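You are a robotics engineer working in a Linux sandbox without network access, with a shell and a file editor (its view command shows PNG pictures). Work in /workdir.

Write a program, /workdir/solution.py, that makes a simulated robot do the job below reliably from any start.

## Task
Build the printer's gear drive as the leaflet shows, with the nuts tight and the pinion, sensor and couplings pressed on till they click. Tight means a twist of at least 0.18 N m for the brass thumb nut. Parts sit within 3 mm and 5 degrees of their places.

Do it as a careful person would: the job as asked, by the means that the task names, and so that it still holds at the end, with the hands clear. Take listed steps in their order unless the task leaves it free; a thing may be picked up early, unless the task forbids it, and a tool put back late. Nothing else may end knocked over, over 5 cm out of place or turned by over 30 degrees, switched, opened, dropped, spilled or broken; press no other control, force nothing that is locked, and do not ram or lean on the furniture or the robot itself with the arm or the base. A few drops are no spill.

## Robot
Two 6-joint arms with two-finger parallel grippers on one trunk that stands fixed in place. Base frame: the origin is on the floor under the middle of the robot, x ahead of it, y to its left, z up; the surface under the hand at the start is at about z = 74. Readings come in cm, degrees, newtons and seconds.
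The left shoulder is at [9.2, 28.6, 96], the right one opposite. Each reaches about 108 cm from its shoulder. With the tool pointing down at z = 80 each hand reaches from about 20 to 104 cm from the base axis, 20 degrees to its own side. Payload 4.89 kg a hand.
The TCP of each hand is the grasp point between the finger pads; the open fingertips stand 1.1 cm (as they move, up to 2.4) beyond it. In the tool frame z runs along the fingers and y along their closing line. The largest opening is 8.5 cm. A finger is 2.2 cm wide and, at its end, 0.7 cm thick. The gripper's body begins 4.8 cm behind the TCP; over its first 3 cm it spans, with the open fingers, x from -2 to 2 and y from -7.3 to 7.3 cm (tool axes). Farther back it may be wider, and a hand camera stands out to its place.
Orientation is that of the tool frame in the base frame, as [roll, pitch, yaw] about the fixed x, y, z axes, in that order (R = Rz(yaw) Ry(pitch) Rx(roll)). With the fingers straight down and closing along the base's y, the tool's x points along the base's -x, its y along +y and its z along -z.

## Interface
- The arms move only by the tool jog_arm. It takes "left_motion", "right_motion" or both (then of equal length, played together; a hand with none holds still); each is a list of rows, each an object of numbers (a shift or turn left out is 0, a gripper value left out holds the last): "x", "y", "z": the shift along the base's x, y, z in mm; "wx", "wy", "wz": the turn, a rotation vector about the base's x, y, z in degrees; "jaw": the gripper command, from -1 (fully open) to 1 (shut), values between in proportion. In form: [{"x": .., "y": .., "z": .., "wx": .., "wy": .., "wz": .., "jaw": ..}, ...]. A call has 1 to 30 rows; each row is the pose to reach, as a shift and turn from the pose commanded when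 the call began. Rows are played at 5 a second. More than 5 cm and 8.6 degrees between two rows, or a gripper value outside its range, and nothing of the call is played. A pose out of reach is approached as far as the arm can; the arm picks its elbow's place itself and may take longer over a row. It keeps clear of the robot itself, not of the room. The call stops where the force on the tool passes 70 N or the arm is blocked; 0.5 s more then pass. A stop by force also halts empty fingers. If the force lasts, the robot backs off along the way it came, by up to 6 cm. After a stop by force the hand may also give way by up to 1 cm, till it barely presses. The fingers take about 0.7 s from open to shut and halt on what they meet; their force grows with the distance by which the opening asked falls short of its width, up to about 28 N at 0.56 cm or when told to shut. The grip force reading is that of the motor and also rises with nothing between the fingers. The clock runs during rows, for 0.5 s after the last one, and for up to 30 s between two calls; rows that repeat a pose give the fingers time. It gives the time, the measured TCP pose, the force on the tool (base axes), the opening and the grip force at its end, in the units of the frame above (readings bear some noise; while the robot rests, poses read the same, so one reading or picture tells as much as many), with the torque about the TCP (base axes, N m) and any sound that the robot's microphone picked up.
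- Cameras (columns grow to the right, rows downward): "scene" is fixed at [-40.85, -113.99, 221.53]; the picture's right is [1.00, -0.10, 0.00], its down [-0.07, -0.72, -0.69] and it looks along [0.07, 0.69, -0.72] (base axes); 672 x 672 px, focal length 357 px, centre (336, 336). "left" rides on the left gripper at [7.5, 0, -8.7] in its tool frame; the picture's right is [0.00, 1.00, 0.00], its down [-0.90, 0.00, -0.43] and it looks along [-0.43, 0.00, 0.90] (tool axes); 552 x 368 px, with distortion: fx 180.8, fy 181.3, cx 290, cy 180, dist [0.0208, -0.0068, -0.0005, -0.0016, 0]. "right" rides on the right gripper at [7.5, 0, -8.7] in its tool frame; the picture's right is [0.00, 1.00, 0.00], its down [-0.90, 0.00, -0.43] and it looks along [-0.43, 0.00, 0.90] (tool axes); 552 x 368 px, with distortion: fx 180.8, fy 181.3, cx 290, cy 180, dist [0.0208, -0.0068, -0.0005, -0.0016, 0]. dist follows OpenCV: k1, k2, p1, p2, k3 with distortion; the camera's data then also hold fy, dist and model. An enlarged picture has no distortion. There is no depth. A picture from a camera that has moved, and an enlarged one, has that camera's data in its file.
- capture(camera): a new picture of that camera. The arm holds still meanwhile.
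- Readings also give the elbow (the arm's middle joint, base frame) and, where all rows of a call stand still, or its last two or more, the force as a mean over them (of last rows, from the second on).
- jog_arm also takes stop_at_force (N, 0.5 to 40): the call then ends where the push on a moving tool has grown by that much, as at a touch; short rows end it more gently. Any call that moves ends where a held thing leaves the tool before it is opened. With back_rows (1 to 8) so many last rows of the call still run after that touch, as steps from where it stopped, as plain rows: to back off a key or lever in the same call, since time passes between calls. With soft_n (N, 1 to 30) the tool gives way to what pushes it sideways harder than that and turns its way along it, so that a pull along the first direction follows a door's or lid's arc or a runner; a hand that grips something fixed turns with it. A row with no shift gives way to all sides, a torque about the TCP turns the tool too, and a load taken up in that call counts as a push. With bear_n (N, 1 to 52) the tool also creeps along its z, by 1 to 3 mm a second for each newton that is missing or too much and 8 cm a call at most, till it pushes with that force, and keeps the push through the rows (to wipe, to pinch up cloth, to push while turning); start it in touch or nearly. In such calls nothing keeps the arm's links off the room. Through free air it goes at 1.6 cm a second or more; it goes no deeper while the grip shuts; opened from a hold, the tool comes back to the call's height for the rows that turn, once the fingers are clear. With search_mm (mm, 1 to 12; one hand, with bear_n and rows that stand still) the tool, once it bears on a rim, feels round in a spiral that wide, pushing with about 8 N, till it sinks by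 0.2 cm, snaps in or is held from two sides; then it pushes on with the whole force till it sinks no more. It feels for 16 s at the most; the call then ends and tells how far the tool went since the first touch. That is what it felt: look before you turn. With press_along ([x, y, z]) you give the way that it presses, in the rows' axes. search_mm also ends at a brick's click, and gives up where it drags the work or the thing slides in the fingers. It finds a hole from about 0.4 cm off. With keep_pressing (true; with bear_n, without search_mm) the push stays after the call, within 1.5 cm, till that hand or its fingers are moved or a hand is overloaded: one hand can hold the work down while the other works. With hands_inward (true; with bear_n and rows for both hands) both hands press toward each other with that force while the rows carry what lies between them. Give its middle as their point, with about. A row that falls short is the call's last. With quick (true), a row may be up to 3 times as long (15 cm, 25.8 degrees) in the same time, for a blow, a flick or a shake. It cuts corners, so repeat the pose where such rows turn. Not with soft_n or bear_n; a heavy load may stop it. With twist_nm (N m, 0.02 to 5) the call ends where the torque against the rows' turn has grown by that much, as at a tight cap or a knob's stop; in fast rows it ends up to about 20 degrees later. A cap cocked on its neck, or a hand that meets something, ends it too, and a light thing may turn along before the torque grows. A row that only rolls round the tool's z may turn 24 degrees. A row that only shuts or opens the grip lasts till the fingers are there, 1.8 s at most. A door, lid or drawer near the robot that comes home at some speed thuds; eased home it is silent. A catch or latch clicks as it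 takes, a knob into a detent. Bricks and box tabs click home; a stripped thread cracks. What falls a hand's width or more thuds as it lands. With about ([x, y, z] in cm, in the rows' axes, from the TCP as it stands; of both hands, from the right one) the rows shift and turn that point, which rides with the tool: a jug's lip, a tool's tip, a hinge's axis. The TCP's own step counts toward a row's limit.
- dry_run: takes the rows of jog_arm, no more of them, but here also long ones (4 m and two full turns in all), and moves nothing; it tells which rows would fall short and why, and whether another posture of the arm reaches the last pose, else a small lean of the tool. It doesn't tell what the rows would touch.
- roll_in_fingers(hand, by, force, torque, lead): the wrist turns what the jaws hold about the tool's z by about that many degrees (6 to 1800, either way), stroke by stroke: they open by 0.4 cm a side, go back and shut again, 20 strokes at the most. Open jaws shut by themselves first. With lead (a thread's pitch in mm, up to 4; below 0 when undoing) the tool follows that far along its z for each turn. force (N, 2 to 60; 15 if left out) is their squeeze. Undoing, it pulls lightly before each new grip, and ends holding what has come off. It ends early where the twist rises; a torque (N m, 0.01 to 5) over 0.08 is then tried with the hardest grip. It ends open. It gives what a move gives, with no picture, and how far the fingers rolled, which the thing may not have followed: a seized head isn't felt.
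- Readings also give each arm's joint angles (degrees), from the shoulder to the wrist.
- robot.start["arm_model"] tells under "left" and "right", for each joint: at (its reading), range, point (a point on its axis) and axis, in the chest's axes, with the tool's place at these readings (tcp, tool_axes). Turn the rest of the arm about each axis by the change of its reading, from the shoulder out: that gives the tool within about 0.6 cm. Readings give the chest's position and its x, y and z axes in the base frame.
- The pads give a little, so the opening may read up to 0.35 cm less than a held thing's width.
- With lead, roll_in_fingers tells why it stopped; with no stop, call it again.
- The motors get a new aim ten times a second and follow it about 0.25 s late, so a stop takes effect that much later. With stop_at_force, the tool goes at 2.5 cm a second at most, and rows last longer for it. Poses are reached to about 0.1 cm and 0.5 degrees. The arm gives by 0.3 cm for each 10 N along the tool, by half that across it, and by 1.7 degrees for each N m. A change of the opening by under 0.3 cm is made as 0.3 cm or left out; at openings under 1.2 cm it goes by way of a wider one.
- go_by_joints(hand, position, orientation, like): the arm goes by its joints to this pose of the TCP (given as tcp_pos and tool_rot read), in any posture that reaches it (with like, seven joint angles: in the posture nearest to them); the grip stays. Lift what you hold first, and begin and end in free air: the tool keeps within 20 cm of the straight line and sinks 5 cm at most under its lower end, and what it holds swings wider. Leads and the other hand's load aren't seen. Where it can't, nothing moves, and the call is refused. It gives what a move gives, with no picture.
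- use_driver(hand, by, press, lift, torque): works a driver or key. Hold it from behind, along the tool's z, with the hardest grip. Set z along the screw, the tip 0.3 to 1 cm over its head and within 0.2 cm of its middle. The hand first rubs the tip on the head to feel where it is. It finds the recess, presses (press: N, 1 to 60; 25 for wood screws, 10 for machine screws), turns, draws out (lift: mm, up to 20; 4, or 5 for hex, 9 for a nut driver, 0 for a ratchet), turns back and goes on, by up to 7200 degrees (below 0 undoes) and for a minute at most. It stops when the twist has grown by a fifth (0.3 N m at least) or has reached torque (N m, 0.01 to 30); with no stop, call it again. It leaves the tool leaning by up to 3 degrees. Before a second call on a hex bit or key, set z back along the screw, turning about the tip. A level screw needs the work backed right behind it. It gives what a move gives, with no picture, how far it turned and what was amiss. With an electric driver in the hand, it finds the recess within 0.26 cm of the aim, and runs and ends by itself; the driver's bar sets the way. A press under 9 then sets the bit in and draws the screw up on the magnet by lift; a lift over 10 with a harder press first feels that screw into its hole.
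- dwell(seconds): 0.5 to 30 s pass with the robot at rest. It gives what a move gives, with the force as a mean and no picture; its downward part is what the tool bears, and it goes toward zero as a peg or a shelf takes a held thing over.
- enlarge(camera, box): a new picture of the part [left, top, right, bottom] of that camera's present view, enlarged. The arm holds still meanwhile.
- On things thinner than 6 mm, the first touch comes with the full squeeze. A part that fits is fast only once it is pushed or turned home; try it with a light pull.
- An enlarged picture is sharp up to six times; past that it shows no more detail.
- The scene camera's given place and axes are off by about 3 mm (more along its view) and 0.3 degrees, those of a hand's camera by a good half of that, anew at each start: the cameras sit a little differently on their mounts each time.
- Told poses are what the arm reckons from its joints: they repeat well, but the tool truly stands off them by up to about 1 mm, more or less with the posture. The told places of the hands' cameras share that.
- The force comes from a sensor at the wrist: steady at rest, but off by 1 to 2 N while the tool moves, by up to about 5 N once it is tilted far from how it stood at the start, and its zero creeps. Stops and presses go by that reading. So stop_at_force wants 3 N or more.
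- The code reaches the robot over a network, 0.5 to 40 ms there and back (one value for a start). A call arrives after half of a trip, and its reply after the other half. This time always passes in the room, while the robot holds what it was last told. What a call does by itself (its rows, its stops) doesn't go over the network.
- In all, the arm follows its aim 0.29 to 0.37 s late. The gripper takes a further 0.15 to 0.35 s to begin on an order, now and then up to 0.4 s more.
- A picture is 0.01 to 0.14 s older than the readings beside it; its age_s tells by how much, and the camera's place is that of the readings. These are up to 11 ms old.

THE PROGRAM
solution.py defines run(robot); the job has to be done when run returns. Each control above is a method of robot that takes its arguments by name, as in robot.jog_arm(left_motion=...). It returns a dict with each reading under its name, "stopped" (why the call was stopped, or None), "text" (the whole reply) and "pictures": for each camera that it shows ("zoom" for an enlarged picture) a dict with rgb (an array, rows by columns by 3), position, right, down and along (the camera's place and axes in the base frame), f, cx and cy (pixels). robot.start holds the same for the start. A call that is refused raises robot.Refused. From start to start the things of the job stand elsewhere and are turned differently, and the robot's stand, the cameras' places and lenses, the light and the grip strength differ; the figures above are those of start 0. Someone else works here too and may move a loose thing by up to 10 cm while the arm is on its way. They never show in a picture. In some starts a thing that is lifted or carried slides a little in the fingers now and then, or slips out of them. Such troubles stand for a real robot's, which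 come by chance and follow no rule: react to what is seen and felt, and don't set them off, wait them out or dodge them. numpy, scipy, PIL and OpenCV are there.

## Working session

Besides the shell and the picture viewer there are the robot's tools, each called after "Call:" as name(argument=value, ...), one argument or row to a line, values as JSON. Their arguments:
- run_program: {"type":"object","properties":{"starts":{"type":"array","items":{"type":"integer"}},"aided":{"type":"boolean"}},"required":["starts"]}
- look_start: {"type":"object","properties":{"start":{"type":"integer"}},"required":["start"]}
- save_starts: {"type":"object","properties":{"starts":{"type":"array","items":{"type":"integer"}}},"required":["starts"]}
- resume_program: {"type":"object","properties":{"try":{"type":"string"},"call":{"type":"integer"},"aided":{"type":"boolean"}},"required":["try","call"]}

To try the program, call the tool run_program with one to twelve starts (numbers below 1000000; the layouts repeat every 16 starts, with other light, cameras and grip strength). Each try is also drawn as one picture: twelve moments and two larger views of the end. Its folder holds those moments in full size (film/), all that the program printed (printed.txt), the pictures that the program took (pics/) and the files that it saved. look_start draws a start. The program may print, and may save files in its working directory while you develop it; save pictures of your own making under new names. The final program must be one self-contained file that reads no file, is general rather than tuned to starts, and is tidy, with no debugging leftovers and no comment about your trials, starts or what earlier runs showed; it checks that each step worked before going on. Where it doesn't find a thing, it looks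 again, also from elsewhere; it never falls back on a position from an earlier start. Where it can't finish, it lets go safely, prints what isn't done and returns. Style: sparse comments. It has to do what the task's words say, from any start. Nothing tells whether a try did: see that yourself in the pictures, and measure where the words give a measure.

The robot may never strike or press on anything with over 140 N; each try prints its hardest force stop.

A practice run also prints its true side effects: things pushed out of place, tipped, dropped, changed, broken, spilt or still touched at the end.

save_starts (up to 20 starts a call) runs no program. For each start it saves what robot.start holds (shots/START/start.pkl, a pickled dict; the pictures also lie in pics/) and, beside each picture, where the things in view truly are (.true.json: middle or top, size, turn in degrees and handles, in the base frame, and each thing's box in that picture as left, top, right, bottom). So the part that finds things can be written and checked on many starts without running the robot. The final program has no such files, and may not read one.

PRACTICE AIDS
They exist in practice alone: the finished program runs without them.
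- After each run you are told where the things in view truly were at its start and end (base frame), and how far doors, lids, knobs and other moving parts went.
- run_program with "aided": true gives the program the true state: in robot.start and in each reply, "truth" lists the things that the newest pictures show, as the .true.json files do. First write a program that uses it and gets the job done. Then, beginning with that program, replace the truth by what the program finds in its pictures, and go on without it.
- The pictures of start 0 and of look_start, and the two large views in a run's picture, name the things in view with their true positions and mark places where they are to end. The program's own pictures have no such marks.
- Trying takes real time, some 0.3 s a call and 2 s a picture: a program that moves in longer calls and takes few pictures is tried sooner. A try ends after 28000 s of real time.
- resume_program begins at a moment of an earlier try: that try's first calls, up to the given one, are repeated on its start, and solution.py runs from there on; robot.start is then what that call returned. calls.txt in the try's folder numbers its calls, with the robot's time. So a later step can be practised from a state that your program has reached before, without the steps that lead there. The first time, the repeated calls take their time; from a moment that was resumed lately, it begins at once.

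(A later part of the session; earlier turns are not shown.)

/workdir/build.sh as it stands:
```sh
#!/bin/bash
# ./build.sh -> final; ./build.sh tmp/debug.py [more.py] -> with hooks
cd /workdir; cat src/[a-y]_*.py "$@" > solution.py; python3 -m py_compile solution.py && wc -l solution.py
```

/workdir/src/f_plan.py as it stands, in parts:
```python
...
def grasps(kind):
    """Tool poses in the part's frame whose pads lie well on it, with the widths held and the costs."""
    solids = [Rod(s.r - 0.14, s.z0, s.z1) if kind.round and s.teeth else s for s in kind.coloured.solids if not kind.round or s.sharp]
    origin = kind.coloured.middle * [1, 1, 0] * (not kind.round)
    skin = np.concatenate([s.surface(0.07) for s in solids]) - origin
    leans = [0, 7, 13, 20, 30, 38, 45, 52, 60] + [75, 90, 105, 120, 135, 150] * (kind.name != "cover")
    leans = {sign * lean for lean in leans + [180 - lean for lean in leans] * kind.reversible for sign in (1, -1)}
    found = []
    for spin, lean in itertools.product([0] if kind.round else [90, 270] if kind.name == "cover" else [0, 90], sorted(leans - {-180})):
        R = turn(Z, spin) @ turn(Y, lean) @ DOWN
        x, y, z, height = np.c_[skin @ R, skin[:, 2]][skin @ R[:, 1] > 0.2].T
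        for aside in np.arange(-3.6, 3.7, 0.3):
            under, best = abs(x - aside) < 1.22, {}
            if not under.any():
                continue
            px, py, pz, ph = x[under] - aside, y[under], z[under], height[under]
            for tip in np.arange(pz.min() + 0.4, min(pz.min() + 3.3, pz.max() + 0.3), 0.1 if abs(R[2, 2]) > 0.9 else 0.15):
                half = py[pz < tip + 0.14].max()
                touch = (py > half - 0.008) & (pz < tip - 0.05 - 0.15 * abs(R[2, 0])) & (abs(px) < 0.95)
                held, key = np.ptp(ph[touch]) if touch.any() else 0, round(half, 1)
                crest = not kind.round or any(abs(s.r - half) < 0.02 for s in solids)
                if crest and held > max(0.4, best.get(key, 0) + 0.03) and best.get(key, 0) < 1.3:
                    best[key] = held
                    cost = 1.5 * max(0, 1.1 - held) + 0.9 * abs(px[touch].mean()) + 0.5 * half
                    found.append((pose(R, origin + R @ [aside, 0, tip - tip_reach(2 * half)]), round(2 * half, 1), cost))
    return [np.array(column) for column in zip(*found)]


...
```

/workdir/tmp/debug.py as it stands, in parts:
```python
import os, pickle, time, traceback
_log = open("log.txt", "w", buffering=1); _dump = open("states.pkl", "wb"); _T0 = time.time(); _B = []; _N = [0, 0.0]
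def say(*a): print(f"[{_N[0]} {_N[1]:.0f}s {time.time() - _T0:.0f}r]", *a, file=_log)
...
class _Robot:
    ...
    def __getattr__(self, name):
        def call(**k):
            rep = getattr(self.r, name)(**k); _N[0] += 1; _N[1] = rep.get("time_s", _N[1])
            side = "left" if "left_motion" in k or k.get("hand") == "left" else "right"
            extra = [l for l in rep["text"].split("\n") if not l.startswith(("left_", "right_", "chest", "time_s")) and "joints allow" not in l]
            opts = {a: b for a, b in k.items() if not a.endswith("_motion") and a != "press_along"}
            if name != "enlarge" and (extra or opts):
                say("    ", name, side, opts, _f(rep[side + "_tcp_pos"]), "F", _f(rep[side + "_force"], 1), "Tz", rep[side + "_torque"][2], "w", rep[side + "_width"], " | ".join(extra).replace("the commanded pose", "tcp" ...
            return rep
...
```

```bash
cd /workdir; sed -i 's/pz < tip - 0.05 - 0.15 \* abs(R\[2, 0\])/pz < tip - 0.05 - 0.1 * abs(R[2, 0])/; s/held > max(0.4, best.get/held > max(0.25, best.get/' src/f_plan.py; cd tmp; (python3 fake.py 0 1 2 3 4 5 6 7 > f1.txt 2>&1 &  python3 fake.py 8 9 10 11 12 13 14 15 > f2.txt 2>&1; wait); cat f1.txt f2.txt | cut -c1-200
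```

```text
layout 0
    sensor [ 77.4 -35.1  74.9] 108 ('right', 'stand', 'cost 7.90 w 2.6 tilt 48 lean 60 tip [0.35 0.   1.24] gap 0.25') 0.1
    pinion [ 82.3 -35.3  74.8] 95 ('right', 'lay', 'cost 12.31 w 1.5 tilt 10 lean 105 tip [0.08 0.   0.33] gap 0.07') 0.0
    pinion [65.2  0.8 74.7] 95 ('right', 'stand', 'cost 7.78 w 1.2 tilt 57 lean 38 tip [-0.43  0.    1.03] gap 0.20') 0.5
  rows time 488 cpu 23
layout 1
    sensor [ 77.4 -47.1  75.2] 89 ('right', 'stand', 'cost 7.51 w 2.6 tilt 29 lean 60 tip [0.35 0.   1.24] gap 0.33') 0.0
    pinion [ 76.2 -42.8  75.4] 89 ('right', 'lay', 'cost 9.95 w 1.2 tilt 8 lean 90 tip [0.15 0.   2.1 ] gap 0.38') 0.6
    pinion [65.2  0.8 74.7] 89 ('right', 'stand', 'cost 7.39 w 1.2 tilt 51 lean 38 tip [-0.43  0.    1.03] gap 0.31') 0.1
    step [92.6 13.8 75.9] 0 ('left', 'seat', 'cost 3.01 w 1.2 tilt 7 lean 7 tip [-0.25  0.    2.03] gap 1.43') 0.2
  rows time 470 cpu 21
layout 2
    sensor [ 79.9 -25.9  75.2] 90 ('right', 'stand', 'cost 9.05 w 2.6 tilt 30 lean 60 tip [0.16 0.   2.17] gap 0.06') 0.3
    pinion [ 81.8 -44.7  75.4] 95 ('right', 'lay', 'cost 9.99 w 1.5 tilt 9 lean 90 tip [0.14 0.   0.3 ] gap 0.36') 0.3
    pinion [65.2  0.8 74.7] 95 ('right', 'stand', 'cost 7.76 w 1.2 tilt 57 lean 38 tip [-0.43  0.    1.03] gap 0.21') 0.5
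    reduction [94.6 30.2 76. ] 14 ('left', 'seat', 'cost 3.82 w 1.2 tilt 2 lean 13 tip [0.1  0.   2.24] gap 2.00') 0.1
    sleeve [ 88.5 -16.2  74.8] 90 ('right', 'stand', 'cost 8.24 w 1.4 tilt 31 lean 60 tip [0.12 0.   1.45] gap 0.14') 0.8
  rows time 506 cpu 28
layout 3
    sensor [ 77.5 -44.9  74.6] 93 ('right', 'stand', 'cost 8.54 w 2.6 tilt 33 lean 60 tip [0.31 0.   1.91] gap 0.07') 0.0
    pinion [ 78.  -40.5  75.4] 95 ('right', 'stand', 'cost 8.20 w 1.2 tilt 50 lean 45 tip [0.35 0.   1.2 ] gap 0.22') 0.2
  rows time 473 cpu 20
layout 4
    sensor [ 74.8 -35.7  75.2] 89 ('right', 'stand', 'cost 7.20 w 2.6 tilt 29 lean 60 tip [0.2 0.  1.5] gap 0.22') 0.0
    pinion [ 76.1 -26.1  75.5] 91 ('right', 'stand', 'cost 7.99 w 1.2 tilt 46 lean 45 tip [0.35 0.   1.2 ] gap 0.21') 0.5
    sleeve [ 76.3 -21.4  76. ] 0 ('left', 'seat', 'cost 2.64 w 1.4 tilt 7 lean 7 tip [-0.5   0.    1.61] gap 0.41') 0.2
    sleeve [ 77.7 -41.6  74.7] 95 ('right', 'stand', 'cost 8.14 w 1.4 tilt 55 lean 150 tip [0.48 0.   1.57] gap 0.10') 0.0
    coupling [ 68.  -34.8  74.8] 0 ('right', 'seat', 'cost 3.98 w 1.8 tilt 13 lean 13 tip [0.46 0.   0.68] gap 0.29') 0.6
  rows time 493 cpu 21
layout 5
    sensor [ 74.7 -36.4  75.2] 92 ('right', 'stand', 'cost 7.29 w 2.6 tilt 32 lean 60 tip [0.35 0.   1.24] gap 0.27') 0.1
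    pinion [ 82.4 -45.7  74.9] 92 ('right', 'stand', 'cost 8.24 w 1.2 tilt 47 lean 45 tip [-0.35  0.    1.2 ] gap 0.21') 0.0
    sleeve [ 81.3 -15.   74.7] 85 ('right', 'stand', 'cost 8.74 w 1.4 tilt 35 lean 120 tip [-0.25  0.    1.59] gap 0.17') 1.8
    sleeve [ 78.  -46.9  74.8] 90 ('right', 'lay', 'cost 9.77 w 1.4 tilt 7 lean 90 tip [0.18 0.   1.5 ] gap 0.39') 0.1
    sleeve [57.   1.  74.5] 90 ('left', 'stand', 'cost 10.85 w 1.4 tilt 30 lean 60 tip [0.12 0.   1.45] gap 0.11') 0.0
    coupling [ 71.8 -45.   74.9] 91 ('right', 'stand', 'cost 9.07 w 1.8 tilt 61 lean 30 tip [-0.4   0.    0.69] gap 0.09') 0.3
      COLL -0.01 [64.61  -0.803 76.63 ]
  rows time 567 cpu 33
layout 6
    sensor [ 74.  -37.9  75.2] 95 ('right', 'stand', 'cost 7.54 w 2.6 tilt 35 lean 60 tip [0.35 0.   1.24] gap 0.21') 0.2
    pinion [ 72.7 -32.7  75.4] 95 ('right', 'stand', 'cost 8.64 w 1.2 tilt 58 lean 38 tip [-0.52  0.    1.15] gap 0.15') 0.1
    sleeve [ 83.3 -40.   75.4] 0 ('right', 'seat', 'cost 2.88 w 1.4 tilt 13 lean 13 tip [0.23 0.   1.67] gap 0.35') 0.4
    coupling [ 63.7 -30.9  74.8] 0 ('right', 'seat', 'cost 3.83 w 1.8 tilt 13 lean 13 tip [0.5  0.   0.49] gap 0.24') 0.4
  rows time 469 cpu 21
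layout 7
    sensor [ 73.  -34.5  75.2] 94 ('right', 'stand', 'cost 8.07 w 2.6 tilt 49 lean 45 tip [-0.59  0.    1.01] gap 0.29') 0.3
    pinion [ 85.8 -15.9  75.4] 89 ('right', 'lay', 'cost 9.58 w 1.2 tilt 8 lean 90 tip [0.15 0.   2.1 ] gap 0.47') 0.3
    pinion [65.2  0.8 74.7] 89 ('right', 'stand', 'cost 7.39 w 1.2 tilt 51 lean 38 tip [-0.43  0.    1.03] gap 0.32') 0.1
  rows time 503 cpu 19
layout 8
    pinion [ 73.6 -34.4  75.5] 91 ('right', 'stand', 'cost 8.16 w 1.2 tilt 46 lean 45 tip [0.35 0.   1.2 ] gap 0.19') 0.0
    step [83.9 11.8 75.9] 0 ('left', 'seat', 'cost 3.00 w 1.2 tilt 7 lean 7 tip [-0.25  0.    2.03] gap 0.90') 0.3
    clutch [67.5 26.1 75.5] 91 ('left', 'stand', 'cost 7.08 w 2.8 tilt 32 lean 60 tip [-0.34  0.    1.19] gap 0.37') 0.0
  rows time 457 cpu 24
layout 9
    sensor [ 75.6 -49.   75.2] 89 ('right', 'stand', 'cost 7.22 w 2.6 tilt 29 lean 60 tip [0.35 0.   1.24] gap 0.38') 0.0
    pinion [ 78.7 -40.7  75.4] 94 ('right', 'stand', 'cost 8.16 w 1.2 tilt 56 lean 38 tip [-0.43  0.    1.03] gap 0.28') 0.0
    step [89.1 16.6 75.9] 0 ('left', 'seat', 'cost 3.21 w 1.2 tilt 7 lean 7 tip [-0.55  0.    2.  ] gap 0.86') 0.2
    sleeve [ 85.1 -19.7  74.7] 89 ('right', 'stand', 'cost 8.86 w 1.4 tilt 32 lean 120 tip [-0.25  0.    1.59] gap 0.16') 0.9
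  rows time 476 cpu 25
layout 10
    sensor [ 78.4 -41.5  75.2] 90 ('right', 'stand', 'cost 7.88 w 2.6 tilt 30 lean 60 tip [0.35 0.   1.24] gap 0.31') 0.0
    pinion [ 79.2 -46.6  75.5] 92 ('right', 'stand', 'cost 8.55 w 1.2 tilt 41 lean 52 tip [0.31 0.   1.38] gap 0.21') 0.1
    idler [99.4 28.7 75.5] 21 ('left', 'stand', 'cost 5.94 w 1.2 tilt 18 lean 38 tip [0.46 0.   1.84] gap 0.75') 0.2
    main [86.4 23.2 75.9] 0 ('left', 'seat', 'cost 3.21 w 1.2 tilt 7 lean 7 tip [-0.55  0.    2.  ] gap 1.01') 0.3
    step [95.4 18.9 75.9] 0 ('left', 'stand', 'cost 6.26 w 1.2 tilt 13 lean 13 tip [0.1  0.   2.24] gap 1.96') 0.2
    bridge [75.9 36.  75.9] 0 ('left', 'seat', 'cost 3.77 w 1.2 tilt 7 lean 7 tip [-0.86  0.    2.06] gap 1.89') 0.2
    fuser [82.3 38.  75.6] 50 ('left', 'seat', 'cost 3.08 w 1.2 tilt 45 lean 7 tip [0.05 0.   2.07] gap 0.58') 0.1
    coupling [ 62.6 -32.6  74.8] 0 ('right', 'seat', 'cost 3.44 w 1.8 tilt 13 lean 13 tip [0.19 0.   0.52] gap 0.27') 0.3
  rows time 529 cpu 31
layout 11
    sensor [ 73.7 -26.2  75.1] 90 ('right', 'stand', 'cost 7.13 w 2.6 tilt 30 lean 60 tip [0.2 0.  1.5] gap 0.31') 0.0
    pinion [ 78.9 -32.   75.5] 103 ('right', 'lay', 'cost 9.60 w 1.5 tilt 3 lean 105 tip [0.22 0.   0.37] gap 0.83') 0.1
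    pinion [65.2  0.8 74.7] 103 ('right', 'stand', 'cost 8.68 w 1.2 tilt 58 lean 45 tip [-0.46  0.    1.31] gap 0.13') 1.0
  rows time 496 cpu 22
layout 12
    sensor [ 82.4 -40.8  75.7] 2 ('right', 'seat', 'cost 3.85 w 2.6 tilt 15 lean 13 tip [-1.1   0.    0.75] gap 0.35') 0.3
    pinion [ 83.5 -37.2  75.5] 88 ('right', 'stand', 'cost 8.07 w 1.2 tilt 44 lean 45 tip [0.35 0.   1.2 ] gap 0.24') 0.0
    idler [100.2  38.3  75.8] 14 ('left', 'stand', 'cost 5.82 w 1.2 tilt 16 lean 30 tip [0.38 0.   1.74] gap 1.22') 0.1
    drum [78.  19.4 75.9] 0 ('right', 'seat', 'cost 2.67 w 1.2 tilt 13 lean 13 tip [0.01 0.   1.29] gap 0.80') 0.3
    step [93.  34.4 75.9] 0 ('left', 'seat', 'cost 4.00 w 1.2 tilt 13 lean 13 tip [0.1  0.   2.24] gap 1.94') 0.2
    sleeve [ 79.  -32.2  76. ] 0 ('right', 'seat', 'cost 3.40 w 1.4 tilt 13 lean 13 tip [-0.06  0.    1.6 ] gap 1.33') 0.6
    sleeve [ 89.9 -15.   74.7] 92 ('right', 'stand', 'cost 8.89 w 1.4 tilt 33 lean 60 tip [0.27 0.   1.19] gap 0.16') 0.7
    nut [ 82.3 -17.9  75.4] 0 ('right', 'seat', 'cost 3.89 w 2.6 tilt 13 lean 13 tip [0.17 0.   0.6 ] gap 0.32') 1.6
    coupling [ 68.  -39.6  74.8] 0 ('right', 'seat', 'cost 5.06 w 1.8 tilt 13 lean 13 tip [-0.51  0.    0.87] gap 0.62') 0.2
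  rows time 485 cpu 33
layout 13
    sensor [ 79.1 -44.1  75.1] 91 ('right', 'stand', 'cost 7.92 w 2.6 tilt 31 lean 60 tip [0.35 0.   1.24] gap 0.26') 0.1
    pinion [ 83.2 -45.8  74.8] 91 ('right', 'stand', 'cost 9.22 w 1.2 tilt 47 lean 45 tip [-0.35  0.    1.2 ] gap 0.19') 0.2
  rows time 466 cpu 22
layout 14
    sensor [ 75.5 -49.2  75.2] 91 ('right', 'stand', 'cost 7.37 w 2.6 tilt 31 lean 60 tip [0.05 0.   1.76] gap 0.24') 0.0
    pinion [ 77.3 -45.5  75.5] 101 ('right', 'stand', 'cost 8.82 w 1.2 tilt 49 lean 52 tip [0.31 0.   1.38] gap 0.16') 0.4
    step [88.5  9.9 75.9] 0 ('left', 'seat', 'cost 3.23 w 1.2 tilt 7 lean 7 tip [-0.55  0.    2.  ] gap 0.88') 0.2
    fuser [99.   7.7 75.6] 58 ('left', 'lay', 'cost 11.08 w 2.9 tilt 26 lean 75 tip [0.3  0.   1.47] gap 0.36') 0.5
  rows time 482 cpu 23
layout 15
    sensor [ 73.7 -39.6  75.2] 91 ('right', 'stand', 'cost 7.50 w 2.6 tilt 31 lean 60 tip [0.35 0.   1.24] gap 0.38') 0.0
    pinion [ 72.6 -43.5  75.5] 91 ('right', 'stand', 'cost 7.98 w 1.2 tilt 46 lean 45 tip [0.35 0.   1.2 ] gap 0.28') 0.0
    idler [94.5 39.6 75.8] 18 ('left', 'seat', 'cost 3.18 w 1.2 tilt 5 lean 13 tip [0.01 0.   1.29] gap 1.31') 0.1
    reduction [94.3 27.8 75.9] 16 ('left', 'seat', 'cost 4.30 w 1.2 tilt 3 lean 13 tip [-0.19  0.    2.17] gap 2.00') 0.1
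    sleeve [ 85.1 -16.4  75.4] 0 ('right', 'seat', 'cost 1.48 w 1.4 tilt 7 lean 7 tip [0.11 0.   1.59] gap 0.65') 2.0
  rows time 461 cpu 24
```

```bash
cd /workdir; python3 - <<'EOF'
s=open('tmp/debug.py').read()
s=s.replace("        def call(**k):\n","        def call(**k):\n            if time.time() - _T0 > LIMIT[0]: raise RuntimeError('time limit')\n")
s=s.replace("_N = [0, 0.0]","_N = [0, 0.0]; LIMIT = [5400]")
open('tmp/debug.py','w').write(s)
EOF
cat > tmp/x1.py <<'EOF'

STEPS = STEPS[:4] + STEPS[-1:]
LIMIT[0] = 1500
EOF
./build.sh tmp/debug.py tmp/x1.py
```

```text
1427 solution.py
```

Call:
run_program(
  starts=[0,1,5,8],
)

```text
start 0: the program ran to its end; ended at 192 s after 105 calls; force stops 1, the hardest at 74 N; side effects: none; picture: runs/013_start0/film.png
truly, at the start (base frame, cm): main gear middle [80.0, 35.3, 75.9], turned 99.0 degrees; bridge gear middle [71.4, 44.9, 75.9], turned -163.0 degrees; step gear middle [82.3, 25.7, 75.9], turned 82.0 degrees; drum gear middle [73.0, 29.4, 75.9], turned -90.0 degrees; idler gear middle [69.8, 53.0, 75.6], turned 83.0 degrees; reduction gear middle [90.1, 42.0, 75.9], turned -93.0 degrees; relay gear middle [91.3, 51.3, 75.9], turned 54.0 degrees; fuser gear middle [84.7, 44.9, 75.9], turned 8.0 degrees; clutch gear middle [73.0, 38.2, 75.9], turned -90.0 degrees; gear cover middle [87.4, -20.8, 76.5], turned -90.0 degrees; spacer sleeve middle [76.7, -28.4, 76.0], turned 38.0 degrees; spacer sleeve middle [77.5, -11.8, 76.0], turned 71.0 degrees; spacer sleeve middle [75.2, -20.8, 76.0], turned -127.0 degrees; brass thumb nut middle [71.6, -10.0, 75.3], turned -90.0 degrees; brass thumb nut middle [51.7, -11.7, 74.7], turned 169.0 degrees; brass thumb nut middle [57.7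, -24.2, 74.7], turned 70.0 degrees
truly, at the end (base frame, cm): main gear middle [80.0, 35.3, 75.9], turned 99.0 degrees; bridge gear middle [71.4, 44.9, 75.9], turned -163.0 degrees; step gear middle [82.3, 25.7, 75.9], turned 82.0 degrees; drum gear middle [73.0, 29.4, 75.9], turned -90.0 degrees; idler gear middle [69.8, 53.0, 75.6], turned 83.0 degrees; reduction gear middle [90.1, 42.0, 75.9], turned -93.0 degrees; relay gear middle [91.3, 51.3, 75.9], turned 54.0 degrees; fuser gear middle [84.7, 44.9, 75.9], turned 8.0 degrees; clutch gear middle [73.0, 38.2, 75.9], turned -90.0 degrees; gear cover middle [87.4, -20.8, 76.5], turned -90.0 degrees; spacer sleeve middle [76.7, -28.4, 76.0], turned 39.0 degrees; spacer sleeve middle [77.5, -11.8, 76.0], turned 71.0 degrees; spacer sleeve middle [75.2, -20.8, 76.0], turned -126.0 degrees; brass thumb nut middle [71.6, -10.0, 75.3], turned -90.0 degrees; brass thumb nut middle [51.7, -11.7, 74.7], turned 169.0 degrees; brass thumb nut middle [57.7, -24.2, 74.7], turned 70.0 degrees
sensor for tab: the grip missed
sensor for tab: the grip missed
sensor for tab: the grip missed
Stopped: row 1 steps farther than a row can; nothing moved. Not done: sensor (tab), pinion (pinion), idler (idler), main (main), coupling (drum)

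start 1: the program ran to its end; ended at 551 s after 273 calls; force stops 0; side effects: none; picture: runs/013_start1/film.png
truly, at the start (base frame, cm): main gear middle [77.9, 23.7, 75.9], turned -62.0 degrees; bridge gear middle [69.3, 32.7, 75.9], turned -118.0 degrees; step gear middle [92.6, 13.8, 75.9], turned -110.0 degrees; drum gear middle [73.0, 14.4, 75.9], turned -90.0 degrees; idler gear middle [76.2, 34.7, 75.9], turned -177.0 degrees; reduction gear middle [90.6, 29.0, 75.9], turned 64.0 degrees; relay gear middle [81.4, 14.4, 75.9], turned -90.0 degrees; fuser gear middle [81.7, 37.4, 75.3], turned 7.0 degrees; clutch gear middle [71.5, 25.5, 75.9], turned 127.0 degrees; gear cover middle [89.1, -39.5, 76.5], turned -91.0 degrees; spacer sleeve middle [76.1, -39.6, 76.0], turned -68.0 degrees; spacer sleeve middle [73.1, -44.8, 76.0], turned 152.0 degrees; spacer sleeve middle [78.2, -29.6, 76.0], turned 108.0 degrees; brass thumb nut middle [71.6, -25.0, 75.3], turned -90.0 degrees; brass thumb nut middle [71.6, -30.8, 75.3], turned -90.0 degrees; brass thumb nut middle [61.4, -36.4, 74.7], turned 119.0 degrees
truly, at the end (base frame, cm): main gear middle [77.9, 23.7, 75.9], turned -62.0 degrees; bridge gear middle [69.3, 32.7, 75.9], turned -118.0 degrees; step gear middle [92.6, 13.8, 75.9], turned -110.0 degrees; drum gear middle [73.0, 14.4, 75.9], turned -90.0 degrees; idler gear middle [76.2, 34.7, 75.9], turned -177.0 degrees; reduction gear middle [90.6, 29.0, 75.9], turned 64.0 degrees; relay gear middle [81.4, 14.4, 75.9], turned -90.0 degrees; fuser gear middle [81.7, 37.4, 75.3], turned 7.0 degrees; clutch gear middle [71.5, 25.5, 75.9], turned 127.0 degrees; gear cover middle [89.1, -39.5, 76.5], turned -91.0 degrees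; spacer sleeve middle [76.1, -39.6, 76.0], turned -67.0 degrees; spacer sleeve middle [78.2, -29.6, 76.0], turned 108.0 degrees; brass thumb nut middle [71.6, -25.0, 75.3], turned -90.0 degrees; brass thumb nut middle [71.6, -30.8, 75.3], turned -90.0 degrees; brass thumb nut middle [61.4, -36.4, 74.7], turned 119.0 degrees; drive coupling middle [54.8, -49.5, 74.7], turned -28.0 degrees
sensor for tab: it didn't click
sensor for tab: it didn't click
sensor for tab: it didn't click
sensor for tab: it didn't click
sensor for tab: it didn't click
sensor for tab: it didn't click
sensor for tab: it didn't click
sensor for tab: it didn't click
sensor for tab: it didn't click
Stopped: the sensor couldn't be fitted. Not done: sensor (tab), pinion (pinion), idler (idler), main (main), coupling (drum)

start 5: the program ran to its end; ended at 585 s after 271 calls; force stops 0; side effects: none; picture: runs/013_start5/film.png
truly, at the start (base frame, cm): main gear middle [78.6, 29.4, 75.9], turned -8.0 degrees; bridge gear middle [70.0, 39.6, 75.9], turned -139.0 degrees; step gear middle [91.0, 14.8, 75.9], turned -176.0 degrees; drum gear middle [73.0, 19.4, 75.9], turned -90.0 degrees; idler gear middle [90.7, 34.1, 75.9], turned -176.0 degrees; reduction gear middle [89.8, 28.2, 75.9], turned -90.0 degrees; relay gear middle [81.8, 22.6, 75.9], turned 33.0 degrees; fuser gear middle [83.4, 38.8, 75.9], turned -52.0 degrees; clutch gear middle [71.2, 25.0, 75.9], turned 174.0 degrees; gear cover middle [87.4, -30.8, 76.5], turned -90.0 degrees; spacer sleeve middle [73.2, -30.2, 76.0], turned 127.0 degrees; spacer sleeve middle [81.3, -15.0, 74.6], turned -6.0 degrees; spacer sleeve middle [78.1, -46.9, 74.6], turned 177.0 degrees; brass thumb nut middle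 [71.6, -20.0, 75.3], turned -90.0 degrees; brass thumb nut middle [71.6, -25.8, 75.3], turned -90.0 degrees; brass thumb nut middle [64.1, -33.9, 74.7], turned 5.0 degrees
truly, at the end (base frame, cm): main gear middle [78.6, 29.4, 75.9], turned -8.0 degrees; bridge gear middle [70.0, 39.6, 75.9], turned -139.0 degrees; step gear middle [91.0, 14.8, 75.9], turned -176.0 degrees; drum gear middle [73.0, 19.4, 75.9], turned -90.0 degrees; idler gear middle [90.7, 34.1, 75.9], turned -176.0 degrees; reduction gear middle [89.8, 28.2, 75.9], turned -90.0 degrees; relay gear middle [81.8, 22.6, 75.9], turned 33.0 degrees; fuser gear middle [83.4, 38.8, 75.9], turned -52.0 degrees; clutch gear middle [71.2, 25.0, 75.9], turned 174.0 degrees; gear cover middle [87.4, -30.8, 76.5], turned -90.0 degrees; spacer sleeve middle [73.2, -30.2, 76.0], turned 127.0 degrees; spacer sleeve middle [81.3, -15.0, 74.6], turned -6.0 degrees; spacer sleeve middle [78.1, -46.9, 74.6], turned 177.0 degrees; brass thumb nut middle [71.6, -20.0, 75.3], turned -90.0 degrees; brass thumb nut middle [71.6, -25.8, 75.3], turned -90.0 degrees; brass thumb nut middle [64.1, -33.9, 74.7], turned 5.0 degrees
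sensor for tab: it didn't click
sensor for tab: it didn't click
sensor for tab: it didn't click
sensor for tab: it didn't click
sensor for tab: it didn't click
sensor for tab: it didn't click
sensor for tab: it didn't click
sensor for tab: it didn't click
Stopped: the sensor couldn't be fitted. Not done: sensor (tab), pinion (pinion), idler (idler), main (main), coupling (drum)

start 8: the program ran to its end; ended at 535 s after 274 calls; force stops 0; side effects: none; picture: runs/013_start8/film.png
truly, at the start (base frame, cm): main gear middle [80.6, 27.8, 75.9], turned -142.0 degrees; bridge gear middle [71.3, 35.8, 75.9], turned 44.0 degrees; step gear middle [83.9, 11.8, 75.9], turned -173.0 degrees; drum gear middle [74.3, 15.3, 75.9], turned -88.0 degrees; idler gear middle [84.5, 37.6, 75.9], turned 76.0 degrees; reduction gear middle [93.5, 36.0, 75.9], turned 159.0 degrees; relay gear middle [82.4, 18.3, 75.9], turned 74.0 degrees; fuser gear middle [93.3, 14.2, 75.9], turned 47.0 degrees; clutch gear middle [67.5, 26.1, 75.3], turned -74.0 degrees; gear cover middle [87.4, -35.8, 76.5], turned -90.0 degrees; spacer sleeve middle [73.0, -30.6, 76.0], turned -79.0 degrees; spacer sleeve middle [77.9, -26.9, 76.0], turned 48.0 degrees; spacer sleeve middle [77.2, -34.2, 76.0], turned -90.0 degrees; brass thumb nut middle [75.8, -21.4, 74.8], turned -171.0 degrees; brass thumb nut middle [59.3, -31.7, 74.7], turned 0.0 degrees; brass thumb nut middle [68.0, -47.9, 75.0], turned 162.0 degrees
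truly, at the end (base frame, cm): main gear middle [80.6, 27.8, 75.9], turned -142.0 degrees; bridge gear middle [71.3, 35.8, 75.9], turned 44.0 degrees; step gear middle [83.9, 11.8, 75.9], turned -173.0 degrees; drum gear middle [74.3, 15.3, 75.9], turned -88.0 degrees; idler gear middle [84.5, 37.6, 75.9], turned 76.0 degrees; reduction gear middle [93.5, 36.0, 75.9], turned 159.0 degrees; relay gear middle [82.4, 18.3, 75.9], turned 74.0 degrees; fuser gear middle [93.3, 14.2, 75.9], turned 47.0 degrees; clutch gear middle [67.5, 26.1, 75.3], turned -74.0 degrees; gear cover middle [87.4, -35.8, 76.5], turned -90.0 degrees; spacer sleeve middle [73.0, -30.6, 76.0], turned -79.0 degrees; spacer sleeve middle [77.9, -26.9, 76.0], turned 48.0 degrees; spacer sleeve middle [77.2, -34.2, 76.0], turned -90.0 degrees; brass thumb nut middle [75.8, -21.4, 74.8], turned -171.0 degrees; brass thumb nut middle [59.3, -31.7, 74.7], turned 0.0 degrees; brass thumb nut middle [68.0, -47.9, 75.0], turned 162.0 degrees
sensor for tab: it didn't click
sensor for tab: it didn't click
sensor for tab: it didn't click
sensor for tab: it didn't click
sensor for tab: it didn't click
sensor for tab: it didn't click
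sensor for tab: it didn't click
sensor for tab: it didn't click
sensor for tab: it didn't click
sensor for tab: it didn't click
Stopped: the sensor couldn't be fitted. Not done: sensor (tab), pinion (pinion), idler (idler), main (main), coupling (drum)
```

```bash
cd /workdir; head -75 runs/013_start1/log.txt | cut -c1-330; tail -1 runs/013_start1/log.txt; echo; grep -v "^$" runs/013_start0/log.txt | sed -n '12,60p' | cut -c1-300
```

```text
[21 34s 47r]      jog_arm left {'stop_at_force': 3} [77.9, 4.89, 79.34] F [0.1, -0.3, 0.9] Tz 0.0 w 0.0 stopped in row 12 (left hand): the force on the tool changed by as much as was asked; tcp now lies on the row's line, as far along as the tool got
[32 60s 84r]      jog_arm right {'stop_at_force': 3} [75.93, -1.18, 79.35] F [-0.3, -0.3, 0.8] Tz -0.01 w 0.0 stopped in row 11 (right hand): the force on the tool changed by as much as was asked; tcp now lies on the row's line, as far along as the tool got
[39 72s 114r] prepared [81.92, -6.21, 77.0] [[0.0, 0.0, 0.06], [0.01, 0.04, 0.05]] missing [] cpu 11
[39 72s 114r] == sensor tab
[39 72s 114r]   plan ('right', 'stand', 'cost 7.67 w 2.6 tilt 31 lean 60 tip [0.35, 0.0, 1.24]') cpu 0.4
[41 85s 126r]   examine 1 sensor [77.48, -47.0, 75.12] tilt 94 sc 0.72 cpu 1.3
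[41 85s 127r]   plan ('right', 'stand', 'cost 8.16 w 2.6 tilt 34 lean 60 tip [0.35, 0.0, 1.24]') cpu 0.4
[43 89s 133r]   examine 2 sensor [77.45, -47.04, 75.3] tilt 89 sc 0.68 cpu 1.8
[43 89s 133r]   plan ('right', 'stand', 'cost 7.39 w 2.6 tilt 29 lean 60 tip [0.2, 0.0, 1.5]') cpu 0.0
[45 94s 139r]      jog_arm right {'stop_at_force': 6} [77.08, -48.57, 77.52] F [-1.2, 0.6, 0.9] Tz -0.12 w 3.65 
[49 103s 156r]   load w 2.59 [-0.02, -0.01, -0.02] [0.0, 0.4, -0.2]
[51 106s 162r]      jog_arm right {'stop_at_force': 3} [60.18, -0.69, 76.62] F [2.1, 1.3, 0.6] Tz 0.24 w 2.59 stopped in row 7 (right hand): the force on the tool changed by as much as was asked; tcp now lies on the row's line, as far along as the tool got
[53 110s 168r]   released [-23.88, 6.17, -3.02] tilt 0
[53 110s 168r]   plan ('right', 'seat', 'cost 1.24 w 1.2 tilt 0 lean 0 tip [-0.0, -0.6, 0.8]') cpu 0.3
[55 114s 174r]   examine 1 sensor [57.98, -0.03, 75.15] tilt 1 sc 0.74 cpu 0.9
[55 114s 175r]   plan ('right', 'seat', 'cost 1.01 w 1.2 tilt 1 lean 0 tip [-0.0, -0.6, 0.8]') cpu 0.3
[57 117s 181r]   examine 2 sensor [58.0, 0.04, 75.26] tilt 4 sc 0.72 cpu 2.0
[57 117s 181r]   plan ('right', 'seat', 'cost 1.17 w 1.2 tilt 4 lean 0 tip [-0.0, -0.6, 0.8]') cpu 0.3
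[59 123s 187r]      jog_arm right {'stop_at_force': 6} [57.78, -0.74, 77.29] F [-0.1, 0.2, 0.6] Tz 0.0 w 2.19 
[63 129s 200r]   frame [81.86, -6.12] 0.01 sc 0.58
[63 129s 200r]   load w 1.19 [0.0, 0.0, 0.04] [-0.0, 2.7, 0.0]
[65 149s 236r]      jog_arm right {'bear_n': 6, 'search_mm': 4} [86.92, -5.53, 80.4] F [-3.2, -2.0, 5.9] Tz 0.03 w 1.19 the right tool went since the first touch: [0.02, -0.09, -0.01]
[66 150s 239r]      jog_arm right {'bear_n': 12} [86.94, -5.51, 80.38] F [-6.5, -2.2, 12.2] Tz 0.09 w 1.19 
[67 152s 241r]      jog_arm right {'bear_n': 18} [86.94, -5.51, 80.37] F [-6.6, -3.0, 16.3] Tz 0.08 w 1.19 
[68 154s 244r]      jog_arm right {'bear_n': 24} [86.93, -5.52, 80.29] F [-11.9, -4.4, 24.2] Tz 0.07 w 1.19 heard: snap
[69 155s 246r]      jog_arm right {'bear_n': 32} [86.94, -5.53, 80.29] F [-14.2, -5.5, 32.2] Tz 0.1 w 1.19 
[69 155s 246r] !! press it didn't click
[71 160s 254r]      jog_arm right {} [65.43, -0.35, 80.35] F [-0.5, -0.1, 0.6] Tz 0.01 w 1.19 heard: pop
[72 160s 255r]   load w 1.19 [0.02, -0.0, 0.12] [0.0, -1.0, -0.0]
[74 163s 260r]      jog_arm right {'stop_at_force': 3} [65.46, -0.35, 77.5] F [-0.6, 0.4, 1.0] Tz 0.0 w 1.19 stopped in row 6 (right hand): the force on the tool changed by as much as was asked; tcp now lies on the row's line, as far along as the tool got
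[76 166s 263r]   released [-15.84, 6.14, -2.81] tilt 0
[76 166s 263r]   plan ('right', 'seat', 'cost 0.91 w 1.2 tilt 0 lean 0 tip [-0.0, -0.6, 0.8]') cpu 0.3
[78 168s 267r]   examine 1 sensor [66.04, 0.06, 75.26] tilt 4 sc 0.72 cpu 1.1
[78 168s 268r]   plan ('right', 'seat', 'cost 1.08 w 1.2 tilt 4 lean 0 tip [0.0, 0.0, 0.8]') cpu 0.3
[80 172s 272r]   examine 2 sensor [66.02, -0.01, 75.24] tilt 1 sc 0.73 cpu 1.5
[80 172s 272r]   plan ('right', 'seat', 'cost 1.10 w 1.2 tilt 1 lean 0 tip [0.0, 0.0, 0.8]') cpu 0.3
[82 177s 277r]      jog_arm right {'stop_at_force': 6} [65.98, -0.03, 77.31] F [-0.4, 0.0, 0.3] Tz 0.01 w 2.24 
[86 183s 289r]   frame [81.86, -6.12] 0.01 sc 0.12
[86 183s 289r]   load w 1.19 [-0.03, -0.01, -0.06] [-0.1, 0.7, -0.4]
[88 193s 306r]      jog_arm right {'bear_n': 6, 'search_mm': 4} [86.55, -4.71, 80.31] F [-0.2, -0.1, 0.3] Tz -0.01 w 1.19 the right tool went since the first touch: [-0.47, 0.08, -0.68] | stopped in row 3 (right hand): it sank and bears again, or is held from two sides; tcp is now the measured one
[89 194s 310r]      jog_arm right {'bear_n': 12} [86.55, -4.69, 80.3] F [-3.1, -1.2, 12.3] Tz -0.02 w 1.19 
[90 196s 312r]      jog_arm right {'bear_n': 18} [86.55, -4.68, 80.3] F [-4.7, -1.8, 18.9] Tz 0.02 w 1.19 
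[91 197s 315r]      jog_arm right {'bear_n': 24} [86.55, -4.66, 80.27] F [-6.6, -2.2, 23.9] Tz 0.01 w 1.19 
[92 199s 319r]      jog_arm right {'bear_n': 32} [86.55, -4.67, 80.26] F [-9.4, -3.8, 32.9] Tz 0.01 w 1.19 
[92 199s 319r] !! press it didn't click
[95 204s 328r]   load w 1.19 [-0.02, -0.01, -0.02] [-0.1, -0.7, -0.3]
[97 207s 332r]      jog_arm right {'stop_at_force': 3} [65.94, -0.01, 77.28] F [-0.4, -0.3, 0.4] Tz 0.0 w 1.19 stopped in row 5 (right hand): the force on the tool changed by as much as was asked; tcp now lies on the row's line, as far along as the tool got
[99 210s 335r]   released [-15.86, 6.16, -2.81] tilt 0
[99 210s 335r]   plan ('right', 'seat', 'cost 1.03 w 1.2 tilt 0 lean 0 tip [0.0, 0.0, 0.8]') cpu 0.2
[101 212s 339r]   examine 1 sensor [66.05, 0.03, 75.15] tilt 4 sc 0.73 cpu 1.1
[101 212s 339r]   plan ('right', 'seat', 'cost 1.04 w 1.2 tilt 4 lean 0 tip [-0.0, -0.6, 0.8]') cpu 0.3
[103 215s 345r]   examine 2 sensor [65.97, -0.01, 75.26] tilt 2 sc 0.72 cpu 2.4
[103 215s 345r]   plan ('right', 'seat', 'cost 1.20 w 1.2 tilt 2 lean 0 tip [-0.0, -0.9, 1.0]') cpu 0.3
[105 221s 350r]      jog_arm right {'stop_at_force': 6} [65.2, -0.42, 77.57] F [-0.1, -0.2, 0.8] Tz -0.01 w 2.19 
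[109 227s 360r]   frame [81.86, -6.12] 0.01 sc 0.15
[109 227s 360r]   load w 1.19 [0.0, 0.0, -0.0] [0.0, -0.1, -0.0]
[111 246s 392r]      jog_arm right {'bear_n': 6, 'search_mm': 4} [86.75, -5.56, 81.26] F [0.4, -3.0, 7.3] Tz -0.01 w 1.19 the right tool went since the first touch: [-0.2, 0.12, 0.0]
[113 247s 396r]   frame [81.86, -6.12] 0.01 sc 0.18
[113 247s 396r]   load w 1.19 [0.0, 0.0, 0.0] [0.0, 0.1, -0.0]
[115 259s 421r]      jog_arm right {'bear_n': 6, 'search_mm': 4} [87.42, -5.16, 80.72] F [0.3, 0.2, 2.1] Tz 0.03 w 1.19 the right tool went since the first touch: [0.47, 0.45, -0.56] | stopped in row 3 (right hand): it sank and bears again, or is held from two sides; tcp is now the measured one
[117 261s 425r]   frame [81.86, -6.12] 0.01 sc 0.19
[117 261s 425r]   load w 1.19 [0.0, 0.0, 0.0] [-0.0, -0.1, 0.0]
[119 267s 435r]      jog_arm right {'bear_n': 6, 'search_mm': 4} [86.56, -5.71, 80.6] F [0.3, -0.2, 0.7] Tz 0.01 w 1.19 the right tool went since the first touch: [-0.37, -0.03, -0.66] | stopped in row 3 (right hand): it sank and bears again, or is held from two sides; tcp is now the measured one
[120 268s 437r]      jog_arm right {'bear_n': 12} [86.56, -5.7, 80.59] F [-2.8, -1.2, 11.1] Tz 0.04 w 1.19 
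[121 270s 440r]      jog_arm right {'bear_n': 18} [86.56, -5.69, 80.59] F [-4.7, -1.8, 17.9] Tz 0.07 w 1.19 
[122 272s 443r]      jog_arm right {'bear_n': 24} [86.56, -5.68, 80.58] F [-6.3, -2.3, 23.0] Tz 0.1 w 1.19 
[123 273s 446r]      jog_arm right {'bear_n': 32} [86.55, -5.67, 80.58] F [-8.8, -3.5, 31.6] Tz 0.11 w 1.19 
[123 273s 446r] !! press it didn't click
[126 278s 456r]   load w 1.19 [-0.01, 0.0, -0.0] [0.0, -0.4, -0.0]
[128 281s 461r]      jog_arm right {'stop_at_force': 3} [65.26, -0.45, 77.6] F [-0.4, -0.2, 0.9] Tz 0.01 w 1.19 stopped in row 6 (right hand): the force on the tool changed by as much as was asked; tcp now lies on the row's line, as far along as the tool got
[130 284s 464r]   released [-15.82, 6.16, -2.77] tilt 0
[130 284s 464r]   plan ('right', 'seat', 'cost 0.99 w 1.2 tilt 0 lean 0 tip [0.0, 0.0, 0.8]') cpu 0.2
[132 287s 467r]   examine 1 sensor [66.06, 0.01, 75.18] tilt 2 sc 0.72 cpu 1.1
[132 287s 468r]   plan ('right', 'seat', 'cost 1.02 w 1.2 tilt 2 lean 0 tip [-0.0, -0.9, 0.8]') cpu 0.3
[134 290s 473r]   examine 2 sensor [66.12, 0.08, 75.22] tilt 3 sc 0.70 cpu 1.6
[273 551s 845r] end cpu 55 MB 246

[51 110s 166r]      jog_arm right {'stop_at_force': 3} [60.22, -0.53, 76.48] F [-0.1, -0.5, 3.2] Tz -0.05 w 2.6 stopped in row 6 (right hand): the force on the tool changed by as much as was asked; tcp now lies on the row's line, as far along as the tool got
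[53 114s 169r]   released [-23.9, -8.64, -2.91] tilt 0
[53 114s 169r]   plan ('left', 'seat', 'cost 1.17 w 1.2 tilt 0 lean 0 tip [0.0, 0.0, 1.0]') cpu 0.1
[54 116s 172r]      jog_arm right {} [63.86, -1.64, 97.41] F [0.4, 0.3, 2.1] Tz 0.04 w 3.63 right hand out of reach, approached as far as the arm can: row 6 (row 6: joint 3 at its end (1 is at the shoulder); short by 3.8 cm and 0.0 degrees)
[56 121s 180r]   examine 1 sensor [57.98, 0.16, 75.17] tilt 5 sc 0.74 cpu 1.1
[56 121s 180r]   plan ('left', 'seat', 'cost 0.76 w 1.2 tilt 5 lean 0 tip [0.0, 0.0, 1.0]') cpu 0.1
[58 124s 185r]   examine 2 sensor [57.9, 0.03, 75.23] tilt 3 sc 0.73 cpu 1.6
[58 124s 185r]   plan ('left', 'seat', 'cost 0.92 w 1.2 tilt 3 lean 0 tip [0.0, 0.0, 0.8]') cpu 0.1
[60 129s 191r]      jog_arm left {'stop_at_force': 6} [58.01, 0.22, 79.04] F [-1.8, 0.9, 1.4] Tz 0.03 w 2.25 left hand out of reach, approached as far as the arm can: row 4 (row 4: the arm would meet the other arm; short by 0.8 cm and 0.0 degrees)
[63 133s 196r] !! pick the grip missed
[63 133s 196r]   plan ('left', 'seat', 'cost 0.75 w 1.2 tilt 3 lean 0 tip [0.0, 0.0, 1.0]') cpu 0.0
[65 135s 199r]   examine 1 sensor [57.95, 0.04, 75.25] tilt 4 sc 0.75 cpu 0.9
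[65 135s 199r]   plan ('left', 'seat', 'cost 0.80 w 1.2 tilt 4 lean 0 tip [0.0, 0.0, 0.8]') cpu 0.0
[67 138s 205r]   examine 2 sensor [57.91, 0.1, 75.24] tilt 1 sc 0.73 cpu 1.6
[67 138s 205r]   plan ('left', 'seat', 'cost 0.84 w 1.2 tilt 1 lean 0 tip [0.0, 0.0, 1.0]') cpu 0.0
[69 142s 208r]      jog_arm left {'stop_at_force': 6} [58.04, 0.06, 79.79] F [-0.3, 0.9, -0.9] Tz 0.02 w 2.21 stopped in row 3 (left hand): the force on the tool changed by as much as was asked (hand on the other arm); tcp now lies on the row's line, as far along as the tool got
[71 145s 210r] !! pick the grip missed
[71 145s 210r]   plan ('left', 'seat', 'cost 0.84 w 1.2 tilt 1 lean 0 tip [0.0, 0.3, 0.9]') cpu 0.0
[73 147s 215r]   examine 1 sensor [57.98, 0.09, 75.14] tilt 1 sc 0.73 cpu 0.9
[73 147s 215r]   plan ('left', 'seat', 'cost 0.86 w 1.2 tilt 1 lean 0 tip [0.0, 0.6, 0.9]') cpu 0.0
[75 150s 219r]   examine 2 sensor [57.91, 0.05, 75.23] tilt 3 sc 0.70 cpu 1.2
[75 150s 219r]   plan ('left', 'seat', 'cost 0.91 w 1.2 tilt 3 lean 0 tip [0.0, 0.6, 1.0]') cpu 0.0
[77 154s 223r]      jog_arm left {'stop_at_force': 6} [57.87, -0.35, 78.83] F [-1.2, 1.0, 0.4] Tz 0.01 w 2.21 left hand out of reach, approached as far as the arm can: row 5 (row 5: the arm would meet the other arm; short by 0.8 cm and 0.0 degrees)
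[80 159s 227r] !! pick the grip missed
[80 159s 227r]   plan ('left', 'seat', 'cost 0.87 w 1.2 tilt 3 lean 0 tip [-0.0, -0.6, 1.0]') cpu 0.0
[82 161s 231r]   examine 1 sensor [57.95, 0.1, 75.16] tilt 2 sc 0.74 cpu 1.1
[82 161s 231r]   plan ('left', 'seat', 'cost 0.83 w 1.2 tilt 2 lean 0 tip [0.0, 0.0, 0.9]') cpu 0.0
[84 164s 235r]   examine 2 sensor [57.9, 0.11, 75.23] tilt 1 sc 0.73 cpu 1.2
[84 164s 235r]   plan ('left', 'seat', 'cost 0.80 w 1.2 tilt 1 lean 0 tip [0.0, 0.0, 1.0]') cpu 0.0
[86 168s 239r]      jog_arm left {'stop_at_force': 6} [57.95, 0.07, 77.56] F [-0.2, 0.7, 0.0] Tz 0.0 w 2.21 
[89 173s 246r]      jog_arm left {} [61.76, 1.91, 83.88] F [-46.2, -20.9, 0.6] Tz -0.56 w 1.2 left hand out of reach, approached as far as the arm can: row 4 (row 4: the arm would meet the other arm; short by 1.1 cm and 1.0 degrees)
[90 173s 247r]   frame [81.89, 8.66] -0.08 sc 0.00
[90 173s 247r]   load w 1.2 [-0.02, -0.01, -0.01] [-0.1, -1.1, -0.2]
[91 174s 249r]      jog_arm left {} [61.77, 1.91, 83.88] F [-46.3, -20.6, 0.9] Tz -0.54 w 1.2 left hand out of reach, approached as far as the arm can: row 1 (row 1: the arm would meet the other arm; short by 1.0 cm and 1.0 degrees)
[92 177s 253r]      jog_arm left {'bear_n': 6, 'search_mm': 4} [60.35, 0.48, 83.69] F [-24.1, -8.6, 2.8] Tz -0.43 w 1.2 the left tool went since the first touch: [-1.5, -1.43, -0.04]
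[94 178s 257r]   frame [81.89, 8.66] -0.08 sc 0.00
[94 178s 257r]   load w 1.2 [-0.02, -0.0, 0.01] [-0.1, -0.8, -0.0]
[95 180s 260r]      jog_arm left {} [61.39, 1.17, 82.1] F [-32.9, -9.8, 10.0] Tz -0.17 w 1.2 left hand out of reach, approached as far as the arm can: row 3 (row 3: the arm would meet the other arm; short by 1.2 cm and 1.0 degrees)
[97 184s 267r]      jog_arm left {} [63.09, -0.8, 83.21] F [-32.6, -23.2, 12.0] Tz -0.48 w 1.2 left hand out of reach, approached as far as the arm can: row 11 (row 11: the arm would meet the other arm; short by 1.1 cm and 0.0 degrees)
[98 184s 268r]   load w 1.2 [-0.01, 0.0, 0.0] [0.0, 0.0, 0.0]
[99 185s 270r]      jog_arm left {} [63.08, -0.8, 83.22] F [-32.6, -23.2, 12.0] Tz -0.51 w 1.2 left hand out of reach, approached as far as the arm can: row 1 (row 1: the arm would meet the other arm; short by 1.8 cm and 5.0 degrees)
[100 186s 272r]      jog_arm left {'stop_at_force': 3} [63.05, -0.78, 83.2] F [-32.1, -23.1, 12.6] Tz -0.52 w 1.2 left hand out of reach, approached as far as the arm can: row 3 (row 3: the arm would meet the other arm; short by 0.4 cm and 1.0 degrees)
[101 187s 274r]      jog_arm left {'stop_at_force': 3} [63.04, -0.78, 83.19] F [-31.7, -23.4, 12.3] Tz -0.52 w 1.2 left hand out of reach, approached as far as the arm can: row 1 (row 1: the arm would meet the other arm; short by 4.6 cm and 7.0 degrees)
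[103 191s 278r]   released [-18.34, -9.61, 2.79] tilt 9
[104 192s 279r]      jog_arm left {} [61.58, -0.39, 85.69] F [-2.2, 1.0, -3.2] Tz 0.0 w 2.25 stops so far: 1, the hardest at 74 N | stopped in row 3 (right hand): the force on the tool passed its limit at 74 N (the readings are from after the stop) (hand on the other arm); tcp is now the measured on
[104 192s 279r] end cpu 28 MB 244
```

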